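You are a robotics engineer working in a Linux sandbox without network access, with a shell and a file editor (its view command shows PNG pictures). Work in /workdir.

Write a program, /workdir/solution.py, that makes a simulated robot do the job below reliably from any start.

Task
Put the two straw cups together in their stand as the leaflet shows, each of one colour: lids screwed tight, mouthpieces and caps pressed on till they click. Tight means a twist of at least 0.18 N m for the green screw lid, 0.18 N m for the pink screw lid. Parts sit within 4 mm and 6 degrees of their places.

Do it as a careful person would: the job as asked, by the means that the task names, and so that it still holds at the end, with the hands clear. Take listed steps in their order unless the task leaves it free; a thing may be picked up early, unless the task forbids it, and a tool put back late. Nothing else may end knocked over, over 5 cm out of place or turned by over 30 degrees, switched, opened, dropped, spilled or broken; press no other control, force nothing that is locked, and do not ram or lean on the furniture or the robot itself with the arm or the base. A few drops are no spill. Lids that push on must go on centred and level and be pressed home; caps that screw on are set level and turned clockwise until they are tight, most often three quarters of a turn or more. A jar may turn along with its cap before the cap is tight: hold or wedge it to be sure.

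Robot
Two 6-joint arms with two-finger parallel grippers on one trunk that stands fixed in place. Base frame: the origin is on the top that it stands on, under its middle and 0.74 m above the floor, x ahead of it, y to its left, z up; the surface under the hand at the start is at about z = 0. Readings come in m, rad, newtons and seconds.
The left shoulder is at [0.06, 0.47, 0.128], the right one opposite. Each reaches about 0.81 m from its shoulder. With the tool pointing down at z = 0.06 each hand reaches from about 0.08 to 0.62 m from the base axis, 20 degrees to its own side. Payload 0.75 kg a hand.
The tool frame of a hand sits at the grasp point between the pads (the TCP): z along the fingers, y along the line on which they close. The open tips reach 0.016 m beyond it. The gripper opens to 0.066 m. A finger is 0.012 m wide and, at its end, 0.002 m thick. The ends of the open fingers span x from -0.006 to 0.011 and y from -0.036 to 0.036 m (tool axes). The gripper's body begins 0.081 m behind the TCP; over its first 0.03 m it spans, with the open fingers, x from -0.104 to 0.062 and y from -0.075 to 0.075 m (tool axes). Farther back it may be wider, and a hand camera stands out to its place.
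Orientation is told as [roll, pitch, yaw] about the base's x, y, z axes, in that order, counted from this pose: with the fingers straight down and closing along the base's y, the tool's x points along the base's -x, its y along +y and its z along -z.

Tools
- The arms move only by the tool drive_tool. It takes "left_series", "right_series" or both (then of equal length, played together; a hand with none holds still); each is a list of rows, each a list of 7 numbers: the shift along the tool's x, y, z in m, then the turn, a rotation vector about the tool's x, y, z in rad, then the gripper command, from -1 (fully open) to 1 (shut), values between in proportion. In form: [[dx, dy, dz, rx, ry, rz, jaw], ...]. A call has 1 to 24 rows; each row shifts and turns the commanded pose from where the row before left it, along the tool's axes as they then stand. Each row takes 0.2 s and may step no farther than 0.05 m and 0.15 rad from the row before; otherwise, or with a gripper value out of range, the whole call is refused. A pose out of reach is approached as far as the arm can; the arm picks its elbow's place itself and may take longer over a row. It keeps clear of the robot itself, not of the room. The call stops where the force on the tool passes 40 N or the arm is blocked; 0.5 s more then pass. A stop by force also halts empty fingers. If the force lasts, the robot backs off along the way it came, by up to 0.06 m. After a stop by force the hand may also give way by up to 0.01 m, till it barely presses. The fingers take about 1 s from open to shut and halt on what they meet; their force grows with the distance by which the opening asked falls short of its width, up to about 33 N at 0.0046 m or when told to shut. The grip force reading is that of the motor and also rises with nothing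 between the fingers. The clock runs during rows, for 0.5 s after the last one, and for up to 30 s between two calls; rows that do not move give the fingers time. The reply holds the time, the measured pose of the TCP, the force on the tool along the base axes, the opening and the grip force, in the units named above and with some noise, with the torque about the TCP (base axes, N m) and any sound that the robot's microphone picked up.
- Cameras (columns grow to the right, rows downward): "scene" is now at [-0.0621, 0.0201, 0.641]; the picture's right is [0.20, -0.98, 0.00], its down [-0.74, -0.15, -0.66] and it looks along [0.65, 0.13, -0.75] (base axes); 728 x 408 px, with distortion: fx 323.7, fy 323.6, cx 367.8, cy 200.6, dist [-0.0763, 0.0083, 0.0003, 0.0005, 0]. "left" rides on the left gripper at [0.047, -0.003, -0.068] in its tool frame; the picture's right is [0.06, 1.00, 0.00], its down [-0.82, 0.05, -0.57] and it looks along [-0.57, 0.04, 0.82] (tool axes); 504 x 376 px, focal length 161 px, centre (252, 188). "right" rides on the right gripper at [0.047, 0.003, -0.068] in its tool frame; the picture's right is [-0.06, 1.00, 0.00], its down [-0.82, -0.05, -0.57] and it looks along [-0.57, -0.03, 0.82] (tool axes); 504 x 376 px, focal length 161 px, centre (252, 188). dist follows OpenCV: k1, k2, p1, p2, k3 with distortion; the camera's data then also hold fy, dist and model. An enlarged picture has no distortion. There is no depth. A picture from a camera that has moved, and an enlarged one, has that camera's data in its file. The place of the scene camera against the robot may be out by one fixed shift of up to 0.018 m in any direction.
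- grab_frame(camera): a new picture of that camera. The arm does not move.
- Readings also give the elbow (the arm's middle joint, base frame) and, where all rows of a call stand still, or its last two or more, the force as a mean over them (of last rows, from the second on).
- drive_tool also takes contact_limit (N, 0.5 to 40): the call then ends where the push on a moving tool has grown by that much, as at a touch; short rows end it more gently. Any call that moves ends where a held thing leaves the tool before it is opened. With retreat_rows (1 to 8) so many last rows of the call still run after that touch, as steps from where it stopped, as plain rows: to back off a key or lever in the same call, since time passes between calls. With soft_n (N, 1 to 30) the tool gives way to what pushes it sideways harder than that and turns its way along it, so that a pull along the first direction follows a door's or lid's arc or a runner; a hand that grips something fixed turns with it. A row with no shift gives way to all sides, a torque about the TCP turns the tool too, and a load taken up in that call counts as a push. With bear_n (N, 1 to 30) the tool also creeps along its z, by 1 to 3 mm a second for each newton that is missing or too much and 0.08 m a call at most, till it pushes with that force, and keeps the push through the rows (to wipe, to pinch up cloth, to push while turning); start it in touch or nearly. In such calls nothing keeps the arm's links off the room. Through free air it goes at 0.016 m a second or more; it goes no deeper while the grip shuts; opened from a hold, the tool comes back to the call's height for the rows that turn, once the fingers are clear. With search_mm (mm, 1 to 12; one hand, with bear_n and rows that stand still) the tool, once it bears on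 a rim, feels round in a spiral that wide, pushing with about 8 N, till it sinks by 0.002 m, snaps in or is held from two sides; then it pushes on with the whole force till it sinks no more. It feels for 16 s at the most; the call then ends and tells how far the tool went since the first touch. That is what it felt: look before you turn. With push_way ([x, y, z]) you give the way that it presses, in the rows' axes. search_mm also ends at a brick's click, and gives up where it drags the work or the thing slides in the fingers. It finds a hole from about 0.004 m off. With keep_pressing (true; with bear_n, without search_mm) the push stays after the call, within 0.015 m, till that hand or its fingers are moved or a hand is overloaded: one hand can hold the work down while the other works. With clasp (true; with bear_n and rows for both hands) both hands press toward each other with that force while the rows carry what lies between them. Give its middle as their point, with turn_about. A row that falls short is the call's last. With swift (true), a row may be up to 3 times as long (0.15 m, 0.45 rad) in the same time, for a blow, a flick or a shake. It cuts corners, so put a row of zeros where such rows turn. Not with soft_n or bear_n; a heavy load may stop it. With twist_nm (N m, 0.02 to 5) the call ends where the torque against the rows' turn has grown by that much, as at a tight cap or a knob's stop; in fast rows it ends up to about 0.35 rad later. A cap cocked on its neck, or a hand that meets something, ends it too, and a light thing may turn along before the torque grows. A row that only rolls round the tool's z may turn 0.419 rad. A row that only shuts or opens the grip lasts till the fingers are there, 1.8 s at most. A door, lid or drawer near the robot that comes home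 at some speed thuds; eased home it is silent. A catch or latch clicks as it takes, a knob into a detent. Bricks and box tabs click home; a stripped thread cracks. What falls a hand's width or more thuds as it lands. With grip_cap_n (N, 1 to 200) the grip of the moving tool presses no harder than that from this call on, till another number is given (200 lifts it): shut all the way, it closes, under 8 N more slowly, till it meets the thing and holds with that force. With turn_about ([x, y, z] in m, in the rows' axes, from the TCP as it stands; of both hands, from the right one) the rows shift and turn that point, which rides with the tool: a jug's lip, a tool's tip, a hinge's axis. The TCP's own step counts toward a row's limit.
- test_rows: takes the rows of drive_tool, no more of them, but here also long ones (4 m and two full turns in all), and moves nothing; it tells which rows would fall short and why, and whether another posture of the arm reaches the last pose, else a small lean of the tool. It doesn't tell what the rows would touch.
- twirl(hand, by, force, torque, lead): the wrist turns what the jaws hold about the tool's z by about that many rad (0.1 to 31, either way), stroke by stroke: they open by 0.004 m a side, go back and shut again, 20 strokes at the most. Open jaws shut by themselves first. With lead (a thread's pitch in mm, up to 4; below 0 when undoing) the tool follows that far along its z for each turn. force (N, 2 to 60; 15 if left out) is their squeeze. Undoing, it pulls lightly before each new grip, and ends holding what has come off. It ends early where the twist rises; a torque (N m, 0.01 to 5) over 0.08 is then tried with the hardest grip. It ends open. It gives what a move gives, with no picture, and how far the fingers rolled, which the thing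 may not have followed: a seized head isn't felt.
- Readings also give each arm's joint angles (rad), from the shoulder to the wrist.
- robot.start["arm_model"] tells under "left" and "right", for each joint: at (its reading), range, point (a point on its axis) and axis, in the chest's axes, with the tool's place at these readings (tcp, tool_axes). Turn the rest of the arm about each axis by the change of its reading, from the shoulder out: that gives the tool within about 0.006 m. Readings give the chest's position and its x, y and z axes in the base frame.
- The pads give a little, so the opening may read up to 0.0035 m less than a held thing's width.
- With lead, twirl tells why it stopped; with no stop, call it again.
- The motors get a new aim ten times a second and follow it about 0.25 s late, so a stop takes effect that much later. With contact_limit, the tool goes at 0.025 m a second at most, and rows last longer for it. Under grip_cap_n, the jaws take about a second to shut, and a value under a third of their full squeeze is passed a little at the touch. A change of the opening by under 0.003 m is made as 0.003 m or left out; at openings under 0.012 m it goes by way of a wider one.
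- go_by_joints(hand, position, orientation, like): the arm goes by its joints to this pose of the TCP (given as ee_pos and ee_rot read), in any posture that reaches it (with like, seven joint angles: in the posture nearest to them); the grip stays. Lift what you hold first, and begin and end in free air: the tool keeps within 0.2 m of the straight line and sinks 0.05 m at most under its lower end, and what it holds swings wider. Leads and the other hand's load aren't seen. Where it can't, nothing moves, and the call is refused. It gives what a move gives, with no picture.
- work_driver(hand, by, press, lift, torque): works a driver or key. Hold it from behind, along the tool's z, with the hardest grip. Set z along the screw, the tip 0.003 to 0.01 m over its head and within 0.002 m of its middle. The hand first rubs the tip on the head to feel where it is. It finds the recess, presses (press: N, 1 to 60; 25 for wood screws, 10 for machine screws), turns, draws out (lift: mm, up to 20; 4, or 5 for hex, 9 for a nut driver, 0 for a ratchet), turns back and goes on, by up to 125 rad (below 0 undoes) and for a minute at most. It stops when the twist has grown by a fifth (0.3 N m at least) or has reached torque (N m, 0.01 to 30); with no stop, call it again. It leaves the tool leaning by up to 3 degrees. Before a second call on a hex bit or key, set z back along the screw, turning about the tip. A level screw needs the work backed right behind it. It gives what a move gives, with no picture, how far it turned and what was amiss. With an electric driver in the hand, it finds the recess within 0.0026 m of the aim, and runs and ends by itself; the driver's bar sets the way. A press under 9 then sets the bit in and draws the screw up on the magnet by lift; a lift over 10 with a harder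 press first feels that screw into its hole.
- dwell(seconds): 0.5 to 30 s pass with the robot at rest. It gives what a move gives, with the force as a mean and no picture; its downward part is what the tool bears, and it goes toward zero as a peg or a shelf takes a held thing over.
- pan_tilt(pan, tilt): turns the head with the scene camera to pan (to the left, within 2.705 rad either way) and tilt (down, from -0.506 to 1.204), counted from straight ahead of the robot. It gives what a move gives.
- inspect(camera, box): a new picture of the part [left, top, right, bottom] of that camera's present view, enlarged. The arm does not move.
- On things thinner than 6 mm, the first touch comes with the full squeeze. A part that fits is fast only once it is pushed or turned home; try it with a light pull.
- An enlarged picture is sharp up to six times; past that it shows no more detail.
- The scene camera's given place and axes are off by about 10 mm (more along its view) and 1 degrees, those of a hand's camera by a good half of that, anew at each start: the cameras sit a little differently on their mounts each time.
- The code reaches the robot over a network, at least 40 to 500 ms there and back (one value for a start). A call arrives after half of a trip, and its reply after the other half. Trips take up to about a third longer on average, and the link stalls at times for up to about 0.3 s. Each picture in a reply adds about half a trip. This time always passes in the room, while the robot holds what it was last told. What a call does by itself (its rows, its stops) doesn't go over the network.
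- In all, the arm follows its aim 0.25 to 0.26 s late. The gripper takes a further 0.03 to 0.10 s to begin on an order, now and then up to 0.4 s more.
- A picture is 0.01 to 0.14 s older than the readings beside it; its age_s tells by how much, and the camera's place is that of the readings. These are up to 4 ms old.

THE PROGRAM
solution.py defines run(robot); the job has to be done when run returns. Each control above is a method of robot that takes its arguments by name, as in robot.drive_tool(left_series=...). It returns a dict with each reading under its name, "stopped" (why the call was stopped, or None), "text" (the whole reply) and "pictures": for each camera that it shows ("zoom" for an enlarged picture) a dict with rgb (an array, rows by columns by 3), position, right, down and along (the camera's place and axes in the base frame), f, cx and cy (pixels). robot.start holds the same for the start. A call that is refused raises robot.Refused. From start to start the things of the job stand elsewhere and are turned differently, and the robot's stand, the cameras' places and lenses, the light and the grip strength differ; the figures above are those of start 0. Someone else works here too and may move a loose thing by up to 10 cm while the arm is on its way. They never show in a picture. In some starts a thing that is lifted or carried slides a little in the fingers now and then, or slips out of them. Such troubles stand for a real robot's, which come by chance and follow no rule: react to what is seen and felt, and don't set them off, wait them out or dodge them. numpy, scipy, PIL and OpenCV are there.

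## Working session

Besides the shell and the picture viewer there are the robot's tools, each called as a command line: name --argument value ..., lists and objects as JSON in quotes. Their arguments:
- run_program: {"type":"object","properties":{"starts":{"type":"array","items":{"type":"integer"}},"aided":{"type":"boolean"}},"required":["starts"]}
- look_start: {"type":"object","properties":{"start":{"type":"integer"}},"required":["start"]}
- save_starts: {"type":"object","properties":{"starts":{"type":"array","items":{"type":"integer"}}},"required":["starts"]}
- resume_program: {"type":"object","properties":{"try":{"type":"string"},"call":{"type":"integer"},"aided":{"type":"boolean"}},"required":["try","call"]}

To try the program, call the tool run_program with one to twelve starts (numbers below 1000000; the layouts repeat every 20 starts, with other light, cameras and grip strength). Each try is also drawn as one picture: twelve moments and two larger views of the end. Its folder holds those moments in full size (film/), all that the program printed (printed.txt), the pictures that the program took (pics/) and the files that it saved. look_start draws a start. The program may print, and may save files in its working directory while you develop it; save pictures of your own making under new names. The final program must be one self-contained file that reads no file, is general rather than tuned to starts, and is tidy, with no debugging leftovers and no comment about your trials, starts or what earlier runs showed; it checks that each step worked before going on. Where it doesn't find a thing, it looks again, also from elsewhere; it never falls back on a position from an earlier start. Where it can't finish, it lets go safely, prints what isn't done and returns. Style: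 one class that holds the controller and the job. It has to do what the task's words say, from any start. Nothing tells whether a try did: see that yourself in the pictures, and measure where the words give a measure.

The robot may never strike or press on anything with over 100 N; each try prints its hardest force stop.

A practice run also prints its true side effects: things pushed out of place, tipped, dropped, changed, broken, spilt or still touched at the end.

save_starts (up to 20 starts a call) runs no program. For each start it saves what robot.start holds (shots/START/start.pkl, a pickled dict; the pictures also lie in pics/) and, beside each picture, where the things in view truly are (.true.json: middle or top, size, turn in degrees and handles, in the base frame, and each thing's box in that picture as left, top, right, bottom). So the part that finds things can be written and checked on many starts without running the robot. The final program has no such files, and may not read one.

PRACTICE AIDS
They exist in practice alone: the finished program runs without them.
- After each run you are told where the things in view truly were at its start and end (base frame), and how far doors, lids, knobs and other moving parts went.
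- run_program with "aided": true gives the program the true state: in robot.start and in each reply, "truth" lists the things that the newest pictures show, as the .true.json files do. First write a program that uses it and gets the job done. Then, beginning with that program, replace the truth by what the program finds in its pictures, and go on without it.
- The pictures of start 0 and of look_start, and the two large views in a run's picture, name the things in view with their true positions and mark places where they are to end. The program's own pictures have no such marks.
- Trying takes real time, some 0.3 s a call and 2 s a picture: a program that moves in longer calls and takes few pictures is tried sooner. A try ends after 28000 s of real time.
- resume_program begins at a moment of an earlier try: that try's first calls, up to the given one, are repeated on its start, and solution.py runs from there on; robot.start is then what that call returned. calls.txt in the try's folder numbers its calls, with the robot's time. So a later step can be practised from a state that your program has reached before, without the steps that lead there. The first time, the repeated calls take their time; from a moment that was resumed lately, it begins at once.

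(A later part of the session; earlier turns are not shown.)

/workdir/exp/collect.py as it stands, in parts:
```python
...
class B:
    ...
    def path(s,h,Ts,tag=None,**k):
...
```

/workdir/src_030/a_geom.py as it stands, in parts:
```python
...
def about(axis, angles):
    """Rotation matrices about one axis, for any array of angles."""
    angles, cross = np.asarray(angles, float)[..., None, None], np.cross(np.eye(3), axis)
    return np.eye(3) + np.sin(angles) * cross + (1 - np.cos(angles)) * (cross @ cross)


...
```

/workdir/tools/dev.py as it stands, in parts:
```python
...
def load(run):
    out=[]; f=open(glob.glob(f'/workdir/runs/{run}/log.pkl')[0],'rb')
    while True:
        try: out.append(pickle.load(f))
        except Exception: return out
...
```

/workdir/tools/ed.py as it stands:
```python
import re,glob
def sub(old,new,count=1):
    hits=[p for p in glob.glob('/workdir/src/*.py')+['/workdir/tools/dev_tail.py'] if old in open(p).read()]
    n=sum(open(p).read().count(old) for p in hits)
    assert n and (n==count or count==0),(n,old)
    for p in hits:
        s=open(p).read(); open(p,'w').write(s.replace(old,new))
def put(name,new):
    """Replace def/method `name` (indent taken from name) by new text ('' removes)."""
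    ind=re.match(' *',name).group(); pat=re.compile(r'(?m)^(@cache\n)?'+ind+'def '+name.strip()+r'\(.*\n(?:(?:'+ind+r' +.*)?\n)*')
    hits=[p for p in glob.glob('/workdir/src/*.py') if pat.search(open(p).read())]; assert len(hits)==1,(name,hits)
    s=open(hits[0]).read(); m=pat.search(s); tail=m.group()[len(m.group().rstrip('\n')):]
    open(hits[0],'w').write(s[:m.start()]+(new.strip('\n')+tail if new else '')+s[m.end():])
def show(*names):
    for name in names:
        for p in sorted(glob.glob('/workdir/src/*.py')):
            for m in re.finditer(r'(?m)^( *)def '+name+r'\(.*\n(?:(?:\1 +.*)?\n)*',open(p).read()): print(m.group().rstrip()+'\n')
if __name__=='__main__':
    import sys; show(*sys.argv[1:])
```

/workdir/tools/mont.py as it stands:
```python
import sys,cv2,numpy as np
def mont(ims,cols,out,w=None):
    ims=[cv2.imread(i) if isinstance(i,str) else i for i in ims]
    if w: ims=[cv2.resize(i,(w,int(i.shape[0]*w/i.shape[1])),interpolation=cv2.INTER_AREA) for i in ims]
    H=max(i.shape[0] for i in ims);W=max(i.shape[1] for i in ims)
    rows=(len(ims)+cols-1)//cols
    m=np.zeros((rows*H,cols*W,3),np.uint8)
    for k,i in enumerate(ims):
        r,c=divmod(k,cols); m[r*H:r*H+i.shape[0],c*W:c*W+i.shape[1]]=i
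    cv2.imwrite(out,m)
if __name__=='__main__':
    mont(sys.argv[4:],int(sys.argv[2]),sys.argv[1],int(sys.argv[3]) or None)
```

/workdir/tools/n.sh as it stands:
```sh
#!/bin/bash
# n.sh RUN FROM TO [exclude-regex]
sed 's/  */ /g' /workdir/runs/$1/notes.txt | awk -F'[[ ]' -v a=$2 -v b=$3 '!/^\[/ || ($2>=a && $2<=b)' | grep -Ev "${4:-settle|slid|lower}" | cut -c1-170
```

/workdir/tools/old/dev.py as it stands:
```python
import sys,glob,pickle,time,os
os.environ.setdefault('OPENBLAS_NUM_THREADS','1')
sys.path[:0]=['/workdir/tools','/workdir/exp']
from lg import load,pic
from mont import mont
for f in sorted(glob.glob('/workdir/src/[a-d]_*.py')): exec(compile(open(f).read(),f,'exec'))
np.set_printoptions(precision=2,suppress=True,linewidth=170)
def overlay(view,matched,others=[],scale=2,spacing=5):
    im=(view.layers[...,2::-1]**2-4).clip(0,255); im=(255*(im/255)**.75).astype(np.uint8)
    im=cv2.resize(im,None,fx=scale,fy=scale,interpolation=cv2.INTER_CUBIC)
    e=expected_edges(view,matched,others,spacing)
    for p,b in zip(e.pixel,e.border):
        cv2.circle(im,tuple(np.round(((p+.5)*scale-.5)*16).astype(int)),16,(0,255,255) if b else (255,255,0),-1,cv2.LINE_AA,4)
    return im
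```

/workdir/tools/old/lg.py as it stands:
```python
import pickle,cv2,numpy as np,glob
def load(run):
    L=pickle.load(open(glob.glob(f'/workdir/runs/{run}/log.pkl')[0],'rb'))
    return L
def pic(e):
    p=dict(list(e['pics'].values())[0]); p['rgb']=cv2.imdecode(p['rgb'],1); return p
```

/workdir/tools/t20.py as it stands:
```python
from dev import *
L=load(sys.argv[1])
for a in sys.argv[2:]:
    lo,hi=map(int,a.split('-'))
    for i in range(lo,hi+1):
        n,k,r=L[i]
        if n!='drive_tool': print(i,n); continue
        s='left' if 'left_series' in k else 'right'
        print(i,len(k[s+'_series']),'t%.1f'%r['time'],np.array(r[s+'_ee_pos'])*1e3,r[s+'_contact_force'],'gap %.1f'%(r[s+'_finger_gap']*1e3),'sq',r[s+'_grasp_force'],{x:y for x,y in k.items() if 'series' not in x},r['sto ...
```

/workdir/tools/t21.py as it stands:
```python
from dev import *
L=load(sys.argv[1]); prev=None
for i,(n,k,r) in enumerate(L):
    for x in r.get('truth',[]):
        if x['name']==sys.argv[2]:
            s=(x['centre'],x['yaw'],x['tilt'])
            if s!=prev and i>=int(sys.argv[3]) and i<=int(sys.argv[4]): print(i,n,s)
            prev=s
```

```bash
cd /workdir/runs/031_start102; python3 ../../tools/mont.py /tmp/m.png 3 560 o170_* o171_* o172_* o173_* o177_* o183_*; cd ../../tools; python3 t21.py 031_start102 'green mouthpiece' 812 960 | awk 'NR%3==1' | head -40;  python3 t21.py 031_start102 'green cup' 812 960
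```

```text
812 drive_tool ([0.31, 0.114, 0.163], 177.0, 1)
817 drive_tool ([0.309, 0.114, 0.16], 177.0, 1)
821 drive_tool ([0.309, 0.114, 0.157], 177.0, 1)
824 drive_tool ([0.309, 0.114, 0.152], 178.0, 1)
827 drive_tool ([0.279, 0.101, 0.153], -178.0, 18)
848 drive_tool ([0.31, 0.116, 0.179], -68.0, 2)
855 drive_tool ([0.306, 0.114, 0.174], -68.0, 1)
858 drive_tool ([0.308, 0.115, 0.17], -69.0, 0)
867 drive_tool ([0.307, 0.115, 0.176], -75.0, 0)
872 drive_tool ([0.308, 0.114, 0.174], -75.0, 0)
875 drive_tool ([0.307, 0.114, 0.169], -75.0, 1)
880 drive_tool ([0.308, 0.115, 0.169], -75.0, 2)
883 drive_tool ([0.308, 0.115, 0.168], -75.0, 3)
890 drive_tool ([0.309, 0.113, 0.178], -75.0, 1)
893 drive_tool ([0.309, 0.113, 0.173], -75.0, 1)
896 drive_tool ([0.309, 0.113, 0.169], -75.0, 1)
900 drive_tool ([0.309, 0.114, 0.167], -75.0, 1)
907 drive_tool ([0.31, 0.112, 0.176], -76.0, 0)
913 drive_tool ([0.311, 0.111, 0.173], -76.0, 1)
916 drive_tool ([0.31, 0.111, 0.167], -76.0, 0)
921 drive_tool ([0.31, 0.112, 0.165], -75.0, 1)
929 drive_tool ([0.312, 0.111, 0.184], -94.0, 0)
936 drive_tool ([0.311, 0.109, 0.174], -94.0, 0)
939 drive_tool ([0.31, 0.109, 0.168], -94.0, 0)
943 drive_tool ([0.311, 0.109, 0.166], -94.0, 1)
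948 drive_tool ([0.311, 0.106, 0.166], -94.0, 2)
953 drive_tool ([0.311, 0.107, 0.163], -94.0, 2)
959 drive_tool ([0.31, 0.107, 0.156], -94.0, 3)
820 drive_tool ([0.308, 0.114, 0.065], 144.0, 0)
827 drive_tool ([0.3, 0.112, 0.07], 149.0, 17)
845 drive_tool ([0.3, 0.111, 0.07], 149.0, 16)
846 drive_tool ([0.297, 0.109, 0.113], 149.0, 13)
848 drive_tool ([0.319, 0.114, 0.093], -101.0, 6)
851 drive_tool ([0.314, 0.114, 0.091], -101.0, 5)
854 drive_tool ([0.314, 0.114, 0.089], -101.0, 5)
855 drive_tool ([0.314, 0.112, 0.088], -102.0, 5)
856 drive_tool ([0.313, 0.112, 0.085], -102.0, 5)
857 drive_tool ([0.313, 0.112, 0.084], -102.0, 5)
858 drive_tool ([0.314, 0.112, 0.084], -102.0, 5)
860 drive_tool ([0.315, 0.112, 0.084], -104.0, 6)
864 drive_tool ([0.315, 0.111, 0.084], -104.0, 5)
867 drive_tool ([0.314, 0.111, 0.091], -104.0, 5)
870 drive_tool ([0.314, 0.11, 0.091], -104.0, 5)
871 drive_tool ([0.315, 0.109, 0.091], -104.0, 6)
872 drive_tool ([0.314, 0.109, 0.088], -104.0, 6)
873 drive_tool ([0.314, 0.11, 0.086], -104.0, 6)
875 drive_tool ([0.314, 0.11, 0.084], -104.0, 6)
877 drive_tool ([0.314, 0.109, 0.084], -104.0, 6)
878 drive_tool ([0.315, 0.109, 0.084], -104.0, 6)
884 inspect ([0.314, 0.109, 0.084], -104.0, 6)
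886 drive_tool ([0.31, 0.11, 0.093], -104.0, 2)
889 drive_tool ([0.311, 0.11, 0.094], -104.0, 2)
890 drive_tool ([0.312, 0.11, 0.093], -104.0, 2)
891 drive_tool ([0.313, 0.109, 0.092], -104.0, 3)
892 drive_tool ([0.313, 0.11, 0.091], -104.0, 2)
893 drive_tool ([0.312, 0.111, 0.088], -104.0, 2)
894 drive_tool ([0.311, 0.112, 0.085], -104.0, 2)
895 drive_tool ([0.312, 0.111, 0.085], -104.0, 2)
896 drive_tool ([0.312, 0.11, 0.084], -104.0, 2)
898 drive_tool ([0.312, 0.111, 0.084], -104.0, 3)
899 drive_tool ([0.312, 0.11, 0.084], -104.0, 3)
907 drive_tool ([0.311, 0.111, 0.093], -104.0, 1)
910 drive_tool ([0.312, 0.11, 0.093], -104.0, 1)
912 drive_tool ([0.313, 0.109, 0.093], -104.0, 1)
913 drive_tool ([0.312, 0.109, 0.09], -104.0, 1)
914 drive_tool ([0.312, 0.11, 0.088], -104.0, 1)
915 drive_tool ([0.311, 0.11, 0.085], -104.0, 1)
916 drive_tool ([0.312, 0.11, 0.085], -104.0, 1)
919 drive_tool ([0.312, 0.11, 0.084], -104.0, 1)
920 drive_tool ([0.312, 0.109, 0.085], -104.0, 1)
921 drive_tool ([0.312, 0.11, 0.084], -104.0, 1)
922 drive_tool ([0.312, 0.109, 0.084], -104.0, 1)
923 drive_tool ([0.312, 0.109, 0.084], -104.0, 2)
927 drive_tool ([0.31, 0.109, 0.104], -104.0, 1)
928 inspect ([0.311, 0.109, 0.104], -104.0, 1)
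929 drive_tool ([0.313, 0.11, 0.103], -122.0, 1)
932 drive_tool ([0.312, 0.108, 0.097], -122.0, 1)
934 inspect ([0.312, 0.108, 0.097], -122.0, 0)
935 drive_tool ([0.311, 0.108, 0.095], -122.0, 0)
936 drive_tool ([0.311, 0.108, 0.093], -122.0, 0)
937 drive_tool ([0.31, 0.108, 0.091], -122.0, 0)
938 drive_tool ([0.31, 0.109, 0.088], -122.0, 0)
939 drive_tool ([0.31, 0.108, 0.087], -122.0, 0)
942 drive_tool ([0.31, 0.109, 0.086], -122.0, 0)
943 drive_tool ([0.31, 0.109, 0.085], -122.0, 1)
944 drive_tool ([0.311, 0.108, 0.085], -122.0, 1)
946 drive_tool ([0.311, 0.108, 0.085], -122.0, 2)
947 drive_tool ([0.31, 0.108, 0.085], -122.0, 2)
949 drive_tool ([0.31, 0.109, 0.084], -122.0, 2)
950 drive_tool ([0.31, 0.11, 0.083], -122.0, 2)
952 drive_tool ([0.31, 0.11, 0.083], -122.0, 3)
953 drive_tool ([0.31, 0.11, 0.082], -122.0, 3)
955 inspect ([0.309, 0.111, 0.079], -122.0, 3)
956 drive_tool ([0.309, 0.111, 0.076], -122.0, 3)
959 drive_tool ([0.309, 0.111, 0.075], -122.0, 3)
```

View /tmp/m.png

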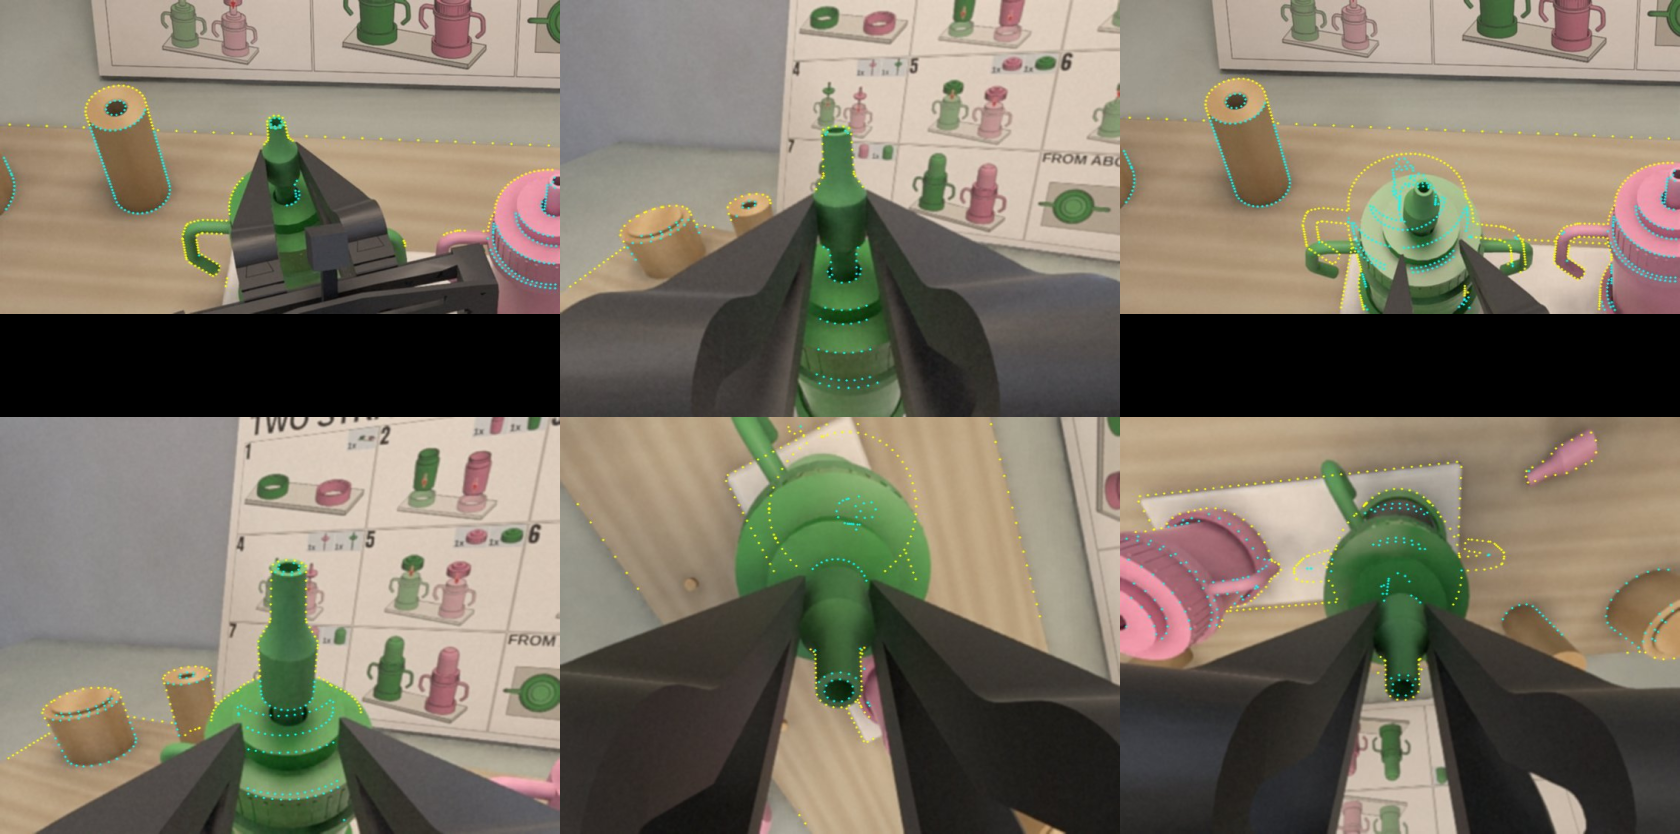

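```bash
cd /workdir/tools; python3 t20.py 031_start102 822-828; python3 - <<'E'
from dev import *
L=load('031_start102')
for i in (825,826,827): print(np.array(L[i][2]['left_ee_rot'])/DEG)
E
python3 ed.py lead_for_push hand_balls room_around; grep -n "DEAD_BAND =\|^PAD\|TIP" ../src/e_arm.py
```

```text
822 2 t1196.7 [292.2 112.7 136.1] [0.9, -0.9, 4.4] gap 15.3 sq 12.3 {} None None
823 2 t1197.9 [292.2 112.9 135.5] [0.1, -1.2, 5.2] gap 15.3 sq 12.1 {} None None
824 2 t1199.1 [292.2 113.1 135.2] [0.5, 2.0, 6.3] gap 15.3 sq 12.2 {} None None
825 2 t1200.3 [292.4 113.3 134.5] [0.1, -0.6, 7.1] gap 15.3 sq 12.3 {} None None
826 3 t1201.8 [292.2 111.3 125.7] [0.1, -1.5, 1.2] gap 27.3 sq 0.0 {} None None
827 7 t1204.0 [245.7  93.3 120.2] [0.7, 8.4, -5.1] gap 27.3 sq 0.1 {} None None
828 inspect
[-0.17 -1.49  0.8 ]
[-0.17 -1.49  0.8 ]
[-0.17 -1.49  0.8 ]
def lead_for_push(q):
    """How far each soft joint has to be ordered beyond its place to press down with one newton."""
    return (links(q)[2][2, 3] - links(q + 1e-4 * np.eye(6))[2][:, 2, 3]) / 1e-4 / JOINT_STIFFNESS

def hand_balls(gap):
    """Rows of x, y, z and radius that fill the hand."""
    balls = []
    for back in (1.3, 4, 7.5, 12, 18, 26, 36, 48, 62):
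        radius = 1.1 + 0.21 * back
        low, high = -2 - 0.36 * back + 0.8 * radius, 8.7 + 0.3 * back - 0.8 * radius
        balls += [(x, side * (gap / MM / 2 + radius), TIP / MM - back, radius)
                  for x in np.linspace(low, high, 3) for side in (1, -1)]
    for spans in PALM_BOXES:
        xs, ys, zs = (np.linspace(a + 8, b - 8, 2 + (b - a - 16) // 28) for a, b in spans)
        balls += [(x, y, z, 13) for x in xs for y in ys for z in zs]
    return np.array(balls) * MM

def room_around(arm, q, gap, things, load=None, slack=0):
    """The least clearance of the hand, the arm and the load's points in each posture."""
    upper, fore, tool = (arm.base @ T for T in links(q))
    balls = hand_balls(gap)
    balls[:, 3] += slack * np.maximum(-balls[:, 2], 0)
    if load is not None:
        balls = np.vstack([balls, np.c_[load, np.zeros(len(load))]])
    bone, elbow = np.linspace(0.03, FOREARM, 10)[:, None] * EZ, np.array([(-0.05, 0, 0.29), (0, 0, 0.31)])
    points = np.concatenate([apply_each(tool, balls[:, :3]), apply_each(fore, bone), apply_each(upper, elbow)], 1)
    room = clearance(points, np.r_[balls[:, 3], np.full(12, 0.042)], things).min(1, initial=1)
    lens = apply_each(inverse(fore) @ tool, balls[(balls[:, 0] < -0.09) & (balls[:, 3] > 0), :3])
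    lens[..., 2] = np.maximum(lens[..., 2] - FOREARM, 0)
    return np.minimum(room, norm(lens).min(1) - 0.045)

7:DEAD_BAND = np.array([2.2, 8.0, 3.8, 2.0, 2.0, 2.0]) * 1e-3
10:WIDEST, TIP, PAD = 0.066, 0.0163, np.array([0.0033, 0, 0.01])
81:        balls += [(x, side * (gap / MM / 2 + radius), TIP / MM - back, radius)
```

```bash
cd /workdir/tools; cat > t22.py <<'E'
from dev import *
"""sinking at release and disturbance of the seated cups"""
for d in sorted(glob.glob('/workdir/runs/'+sys.argv[1])):
    run=os.path.basename(d); L=load(run); last={}; out=[]; jaw={'left':-1,'right':-1}; prev=L[0][2]; tilts=[]; seated={}
    for i,(n,k,r) in enumerate(L):
        for x in r.get('truth',[]): last[x['name']]=x
        if n!='drive_tool': continue
        s='left' if 'left_series' in k else 'right'; j=k[s+'_series'][-1][6]
        if jaw[s]==1 and j<1 and r[s+'_ee_pos'][2]>.09:
            T=about(EY,r[s+'_ee_rot'][1])@about(EX,r[s+'_ee_rot'][0])
            out.append('%d°%.0f/%.0f'%(np.arccos(T[2,2])/DEG,(prev[s+'_ee_pos'][2]-r[s+'_ee_pos'][2])/MM,r[s+'_contact_force'][2]))
        jaw[s]=j; prev=r
        for c in COLOURS:
            x=last.get(c+' cup')
            if x and abs(x['centre'][2]-.065)<.0011 and x['tilt']<2 and abs(x['centre'][0]-last['white cup stand']['centre'][0])<.004: seated[c]=1
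            if seated.get(c) and x['tilt']>=3 and (not tilts or tilts[-1][0]<i-30): tilts.append((i,c[0],x['tilt']))
    print(run,' '.join(out),tilts)
E
python3 t22.py '028_*'; python3 t22.py '030_*'; python3 t22.py '031_*' | sed 's/ .*\[/ [/'
```

```text
028_start0 2°0/-1 3°5/0 33°-0/0 25°0/0 38°1/2 81°3/1 12°-0/-1 2°0/-1 1°-0/-1 12°1/2 3°-0/-1 3°0/-1 63°4/2 66°7/1 48°1/2 54°1/1 3°1/3 []
028_start1 4°5/2 9°1/1 22°1/2 19°1/1 27°0/2 8°-0/0 3°1/4 3°-0/-0 3°0/-0 10°0/2 0°-1/-2 0°0/-0 66°6/2 71°3/2 63°1/1 50°0/2 []
028_start2 39°1/-1 12°4/2 27°1/2 21°2/1 58°2/1 31°0/1 2°0/2 2°-0/-2 2°-0/-1 10°1/1 2°-0/1 1°0/-0 87°5/2 74°7/2 40°1/3 49°1/1 []
028_start3 2°0/1 9°-0/-1 16°0/1 21°0/2 42°2/2 59°2/-0 3°0/1 2°-0/-1 1°0/2 19°-0/0 3°-0/-1 2°-0/-1 82°4/2 62°5/3 82°1/2 50°1/3 []
028_start4 1°0/0 21°1/1 19°1/3 10°1/3 27°1/2 10°0/0 3°0/0 1°-0/2 1°0/-1 1°2/2 1°-0/4 2°-0/-1 80°0/-0 62°6/2 82°0/1 []
028_start5 2°0/1 30°0/1 11°3/2 20°0/0 2°1/1 19°-0/0 2°0/1 2°-0/3 2°-0/1 19°-0/2 2°-0/-2 2°0/-3 74°-0/0 66°-0/-0 72°1/2 51°1/2 []
028_start6 1°-0/-1 19°0/-0 8°0/-0 9°0/2 29°0/0 80°-0/1 1°0/-1 1°-0/1 1°-0/-1 18°-1/-1 0°-0/-3 1°-0/-3 73°0/-1 85°0/0 90°0/-0 49°0/2 []
028_start7 20°3/2 4°4/2 14°3/1 4°0/3 19°0/2 67°1/1 18°1/2 4°-1/-3 3°0/4 4°1/2 4°0/1 4°-0/-1 75°8/1 79°6/2 46°2/-0 79°1/1 []
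028_start8 2°1/2 40°0/-1 7°1/4 20°1/1 36°0/1 9°1/0 3°1/8 2°-0/-1 2°-0/0 10°-0/-1 2°-0/0 1°0/-0 81°1/-0 73°6/2 48°1/1 91°0/2 []
028_start9 3°4/2 59°0/0 16°0/2 8°1/2 69°1/2 29°1/0 9°0/5 3°-2/-0 3°-0/-2 1°193/2 1°0/1 1°0/1 0°-0/2 70°0/0 86°-0/0 69°1/1 79°1/1 []
030_start12 2°2/1 18°2/5 2°3/2 9°0/0 7°0/3 39°0/-0 1°1/2 1°0/2 2°-0/-2 10°0/-1 1°-0/1 1°0/1 73°6/2 47°7/2 24°104/2 50°1/2 89°2/2 [(156, 'p', 3)]
030_start13 0°0/-2 1°1/3 46°0/0 10°2/1 11°-0/2 70°1/2 9°-1/-2 0°0/1 0°0/0 1°0/1 1°0/2 1°-0/-1 52°3/-0 61°-1/-1 50°1/3 71°0/2 []
030_start14 7°0/2 0°0/0 24°0/2 10°0/1 56°1/0 70°1/1 8°0/0 8°0/-0 8°-0/-0 0°0/1 1°-0/1 0°0/1 84°7/1 63°0/0 57°1/2 50°1/1 []
030_start15 1°0/0 3°2/2 1°0/-0 22°1/1 61°1/2 49°6/2 1°-0/-1 0°-0/-0 0°-0/-0 8°-0/-1 2°-0/-2 2°-0/1 71°5/1 66°4/3 81°1/-1 80°0/2 []
030_start17 1°1/2 3°0/2 30°0/2 20°1/2 56°-0/0 74°1/2 2°1/2 2°-0/0 2°-0/-1 8°-0/-1 2°-0/-1 2°0/1 75°4/1 64°0/1 78°0/2 63°1/1 []
030_start18 3°2/2 12°2/3 4°1/1 12°3/2 81°0/3 41°1/3 4°0/2 3°-0/-2 4°0/-0 12°1/2 2°-3/-1 3°-0/3 81°7/1 43°1/1 39°2/1 51°2/2 []
030_start19 41°0/-2 1°1/-0 2°1/1 20°1/3 40°1/0 8°-0/-1 2°-0/-0 1°-0/-0 1°-0/-1 11°0/1 1°-0/-2 1°-0/-1 76°1/-1 80°-0/-1 60°0/0 51°3/0 []
030_start24 1°1/2 20°1/2 20°2/1 10°0/2 30°1/0 10°3/0 2°2/1 2°-0/-1 2°0/0 1°1/1 2°-0/0 1°0/-1 81°3/3 60°6/2 82°2/2 49°1/0 []
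031_start100 []
031_start101 []
031_start102 [(827, 'g', 17), (858, 'g', 5), (891, 'g', 3), (952, 'g', 3)]
031_start103 []
031_start105 []
031_start106 [(186, 'g', 4), (713, 'p', 3)]
031_start107 []
031_start108 []
031_start110 []
031_start111 []
```

```bash
cd /workdir; tools/n.sh 031_start106 160 200 'settle|slid' | cut -c1-170; cd tools;  python3 t21.py 031_start106 'green handle ring' 178 200;  python3 t21.py 031_start106 'green cup' 178 200; cd ../runs/031_start106;  python3 ../../tools/mont.py /tmp/m.png 3 560 o030_* o031_* o032_* o033_* o034_* o035_*
```

```text
[160 o29] measure [-0.02 1.04 0.64 -0.05 -0.1 0.02] green handle ring 0.98 149 0.93 125 
[160 o29] off green handle ring [-0.4 0.64 29.28] 0.74 0.00 mate [-0.63 69.05 18.79] 0.24
[160 o29] lower [ 0.4 -0.64 -6.28] -3.57 (6.00 -4.30 0.10)
[161 o29] lower [-0.25 -0.92 -6.58] -1.57 (3.20 -3.40 0.30)
[162 o29] lower [-0.99 -0.92 -5.92] -0.47 (3.20 -3.40 1.00)
[163 o29] lower [-0.25 -0.21 -4.62] -0.07 (4.70 -1.40 1.80)
[164 o29] lower [ 0.04 -0.31 -3.31] 0.43 (3.80 -1.40 2.20)
[165 o29] lower [ 0.2 -0.49 -2.31] 1.13 (3.20 -1.80 1.60)
[166 o29] lower [-0.21 0.82 -1.91] 2.43 (2.80 -1.30 2.40)
[167 o29] lower [-0.02 1.03 -1.56] 3.83 (1.40 -2.00 3.30)
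[168 o29] lower [ 1.47 -1.18 1.64] 2.53 (2.50 -1.80 1.80)
[170 o31] measure [-0.13 0.57 0.67 0.11 -0.17 0.02] green handle ring 0.98 145 0.95 113 
[170 o31] off green handle ring [-1.44 0.91 21.44] 0.76 0.00 mate [-0.69 69.11 18.79] 0.23
[170 o31] lower [ 1.44 -0.91 -6.44] 2.53 (2.50 -1.80 1.80)
[171 o31] lower [ 1.34 -1.01 -6.04] 2.13 (-2.00 0.40 0.80)
[172 o31] lower [ 1.35 -1.14 -4.14] 0.33 (-3.60 2.10 -0.50)
[173 o31] lower [ 0.69 -0.76 -3.5 ] -0.27 (-5.60 3.00 -0.50)
[174 o31] lower [ 0.43 -0.36 -2.6 ] 0.03 (-4.20 3.50 -0.90)
[175 o31] lower [-0.59 0.13 -1.4 ] 0.03 (-3.40 2.70 0.10)
[176 o31] lower [-0.73 0.22 -1.6 ] 1.43 (-3.40 2.40 -0.30)
[177 o31] lower [-2.42 0.94 -1.86] 2.73 (-0.20 1.10 2.40)
[178 o31] lower [-1.58 0.93 -0.65] 1.53 (2.40 -0.70 4.10)
[179 o31] lower [-0.62 0.64 1.25] -0.37 (3.90 -3.30 3.50)
[181 o33] measure [-0.51 0.99 0.85 0.04 -0.17 -0. ] green handle ring 0.98 125 0.90 73 
[181 o33] off green handle ring [ 0.47 -0.5 14.74] 2.09 0.00 mate [-1.03 69.06 18.78] 0.28
[181 o33] lower [ -0.47 0.5 -14.74] -0.37 (3.90 -3.30 3.50)
[182 o33] lower [ 0.11 0.12 -13.04] -0.17 (4.90 -3.20 2.90)
[183 o33] lower [ -0.14 0.23 -12.64] 1.33 (3.60 -1.70 4.00)
[184 o33] lower [ -0.23 0.25 -11.93] 2.53 (2.60 -2.40 4.60)
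[185 o33] lower [ -0.49 0.36 -11.43] 3.93 (1.60 -1.40 5.70)
[186 o33] lower [ 0.9 -0.15 -9.18] 3.73 (1.50 -1.80 3.50)
[187 o33] lower [-0.13 0.45 -9.28] 5.73 (0.60 -0.40 5.90)
[188 o33] lower [ 0.35 0.03 -4.58] 3.13 (0.60 0.40 2.90)
[189 o33] lower [ 0.11 0.12 -2.88] 3.43 (1.40 0.50 2.90)
[190 o33] lower [ 0.01 -0.19 -2.43] 5.03 (0.50 -0.50 3.00)
[191 o33] lower [-0.26 0.2 -0.73] 5.33 (2.50 -0.40 2.90)
[192 o33] lower [-0.91 -0.3 -0.18] 6.73 (0.90 -1.40 4.30)
[196 o35] measure [ 0.92 0.65 -0.71 -0.3 0.23 -0.03] green handle ring 0.98 130 0.95 118 
[196 o35] off green handle ring [-1.46 -0.17 0.04] 4.18 0.00 mate [-1.01 67.54 18.85] 0.07
[196 o35] TROUBLE the green handle ring doesn't sit right
[196 o35] checkpoint 365.60
178 drive_tool ([0.361, 0.168, 0.089], 89.0, 0)
179 drive_tool ([0.359, 0.168, 0.088], 89.0, 2)
182 drive_tool ([0.357, 0.168, 0.088], 88.0, 3)
183 drive_tool ([0.357, 0.168, 0.087], 88.0, 4)
184 drive_tool ([0.357, 0.168, 0.087], 87.0, 5)
186 drive_tool ([0.354, 0.168, 0.086], 86.0, 7)
187 drive_tool ([0.355, 0.167, 0.087], 86.0, 7)
188 drive_tool ([0.354, 0.168, 0.082], 85.0, 8)
189 drive_tool ([0.354, 0.168, 0.081], 85.0, 8)
190 drive_tool ([0.354, 0.168, 0.08], 85.0, 7)
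191 drive_tool ([0.355, 0.168, 0.078], 85.0, 7)
192 drive_tool ([0.356, 0.168, 0.078], 85.0, 7)
193 drive_tool ([0.357, 0.167, 0.074], 86.0, 0)
178 drive_tool ([0.36, 0.168, 0.065], 0.0, 0)
179 drive_tool ([0.359, 0.168, 0.065], -1.0, 1)
180 inspect ([0.359, 0.168, 0.066], -1.0, 1)
181 inspect ([0.359, 0.169, 0.066], -1.0, 1)
182 drive_tool ([0.358, 0.169, 0.066], -2.0, 2)
184 drive_tool ([0.358, 0.168, 0.066], -3.0, 2)
186 drive_tool ([0.357, 0.169, 0.066], -4.0, 4)
187 drive_tool ([0.357, 0.168, 0.066], -4.0, 3)
188 drive_tool ([0.358, 0.168, 0.066], -5.0, 2)
191 drive_tool ([0.358, 0.168, 0.065], -5.0, 1)
192 drive_tool ([0.359, 0.168, 0.065], -5.0, 1)
193 drive_tool ([0.358, 0.167, 0.065], -5.0, 0)
```

View /tmp/m.png

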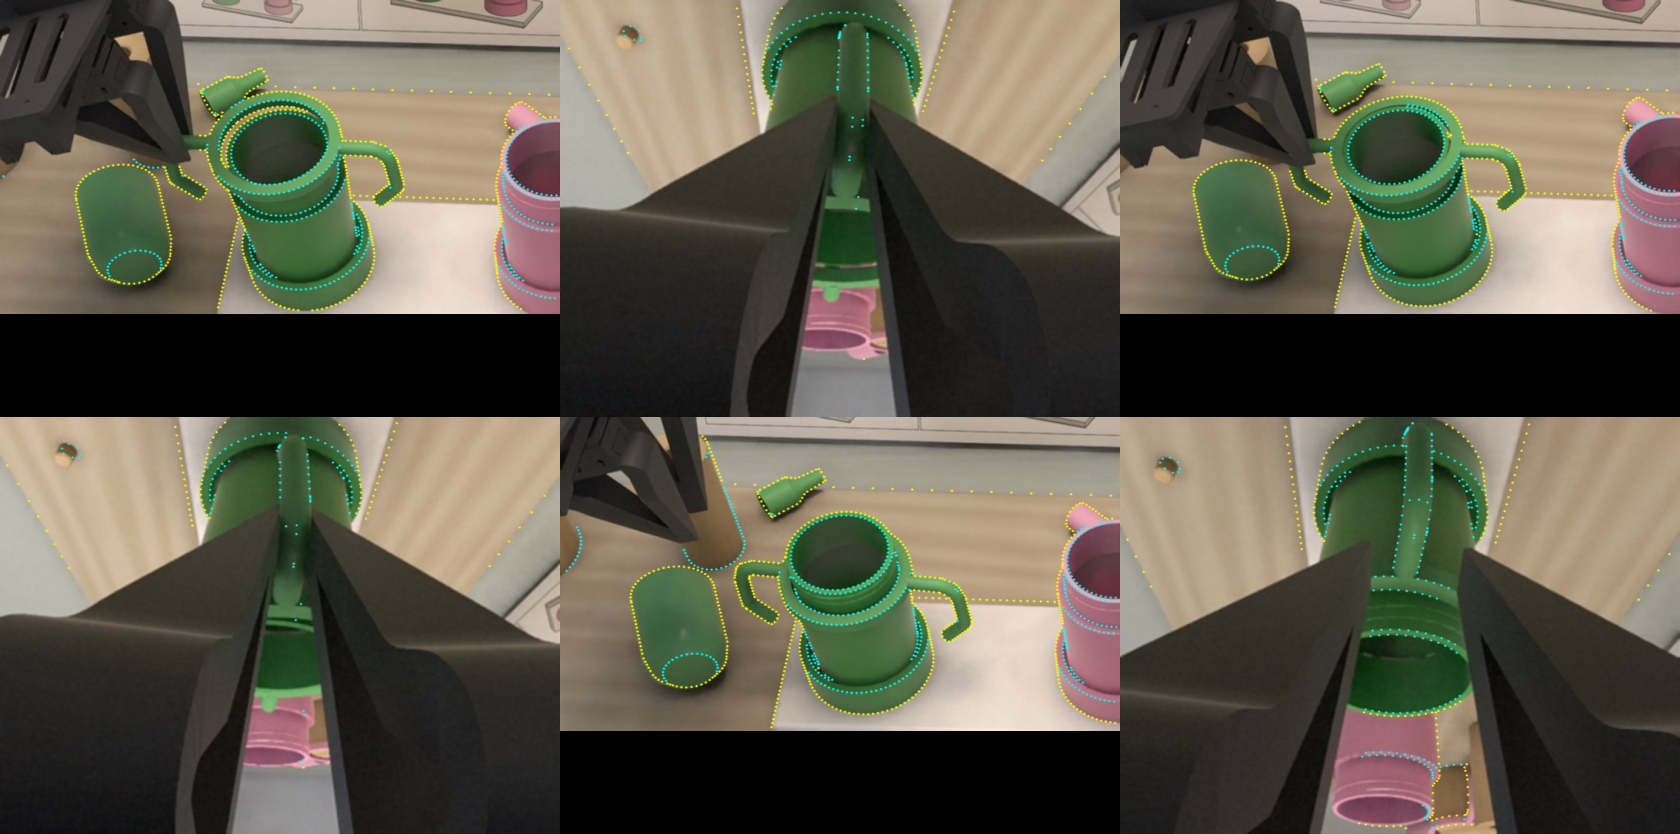

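```bash
cd /workdir; tools/n.sh 031_start100 330 380 'settle|slid|checkp|stand' | cut -c1-170; cd tools;  python3 t21.py 031_start100 'pink valve straw' 330 500; cd ../runs/031_start100;  python3 ../../tools/mont.py /tmp/m.png 3 560 o080_* o081_* o083_* o084_* o088_* o089_*
```

```text
[331 o79] measure [ 0.07 -0.4 0.88 -0.04 -0.06 -0.32] pink valve straw 0.91 70 0.64 25 
[331 o79] in hand [-0.09 0.13 -1.13 0.14 -0.11 0.05] 17.23
[332 o79] DROP pink valve straw [318.12 -55.27 209.84] 0.67
[333 o79] HEARD thud
[335 o79] TROUBLE the pink valve straw has slipped out
[338 o79] WIDER pink valve straw 0.38 39 0.30 109
[338 o81] measure [ 0.67 0.73 -0.1 -0.16 0.04 0. ] pink valve straw 1.00 1 0.37 98 
[338 o81] TROUBLE the pink valve straw isn't where it should be
[343 o81] found pink valve straw [366.82 -60.22 43.72] 119.77 False 0.47 0.00 0.80
[343 o82] plan pink valve straw left 3.47 1.40 2.62 0.85 tilt 51.16 70.00 10.00 29.00 24
[346 o82] WIDER pink valve straw 0.49 80 0.07 43
[346 o84] measure [ 0.21 -0.25 -1.07 0.21 0.19 -0.2 ] pink valve straw 0.09 11 0.62 8 
[346 o84] TROUBLE the pink valve straw is gone
[358 o86] found pink valve straw [ 450.07 -253.34 27.31] 74.49 False 0.86 0.02 1.00
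[359 o87] plan pink valve straw right 5.55 1.60 2.08 inf tilt 14.49 60.00 (STOPOVER [0.1 0.18 0. ] 75.00) 7.00 20.00 0
[362 o87] WIDER pink valve straw 0.00 107 0.21 47
[362 o89] measure [-0.16 0.19 0.41 -0.07 -0.02 0.09] pink valve straw 0.00 52 0.03 40 
[362 o89] TROUBLE the pink valve straw is gone
[373 o92] found pink valve straw [ 419.63 -242.51 40.44] 123.00 False 0.50 -0.00 0.00
[374 o93] plan pink valve straw right 3.05 0.40 2.37 0.68 tilt 53.85 70.00 10.00 23.00 0
[377 o93] WIDER pink valve straw 0.12 67 0.17 24
[377 o95] measure [ 0.36 -0.36 0.46 -0.08 -0.08 0.09] pink valve straw 0.00 48 0.58 19 
[377 o95] TROUBLE the pink valve straw is gone
330 drive_tool ([0.456, -0.161, 0.065], -51.0, 82)
332 drive_tool ([0.318, -0.048, 0.208], 16.0, 30)
333 drive_tool ([0.316, -0.053, 0.107], 11.0, 50)
334 dwell ([0.316, -0.053, 0.107], 11.0, 49)
```

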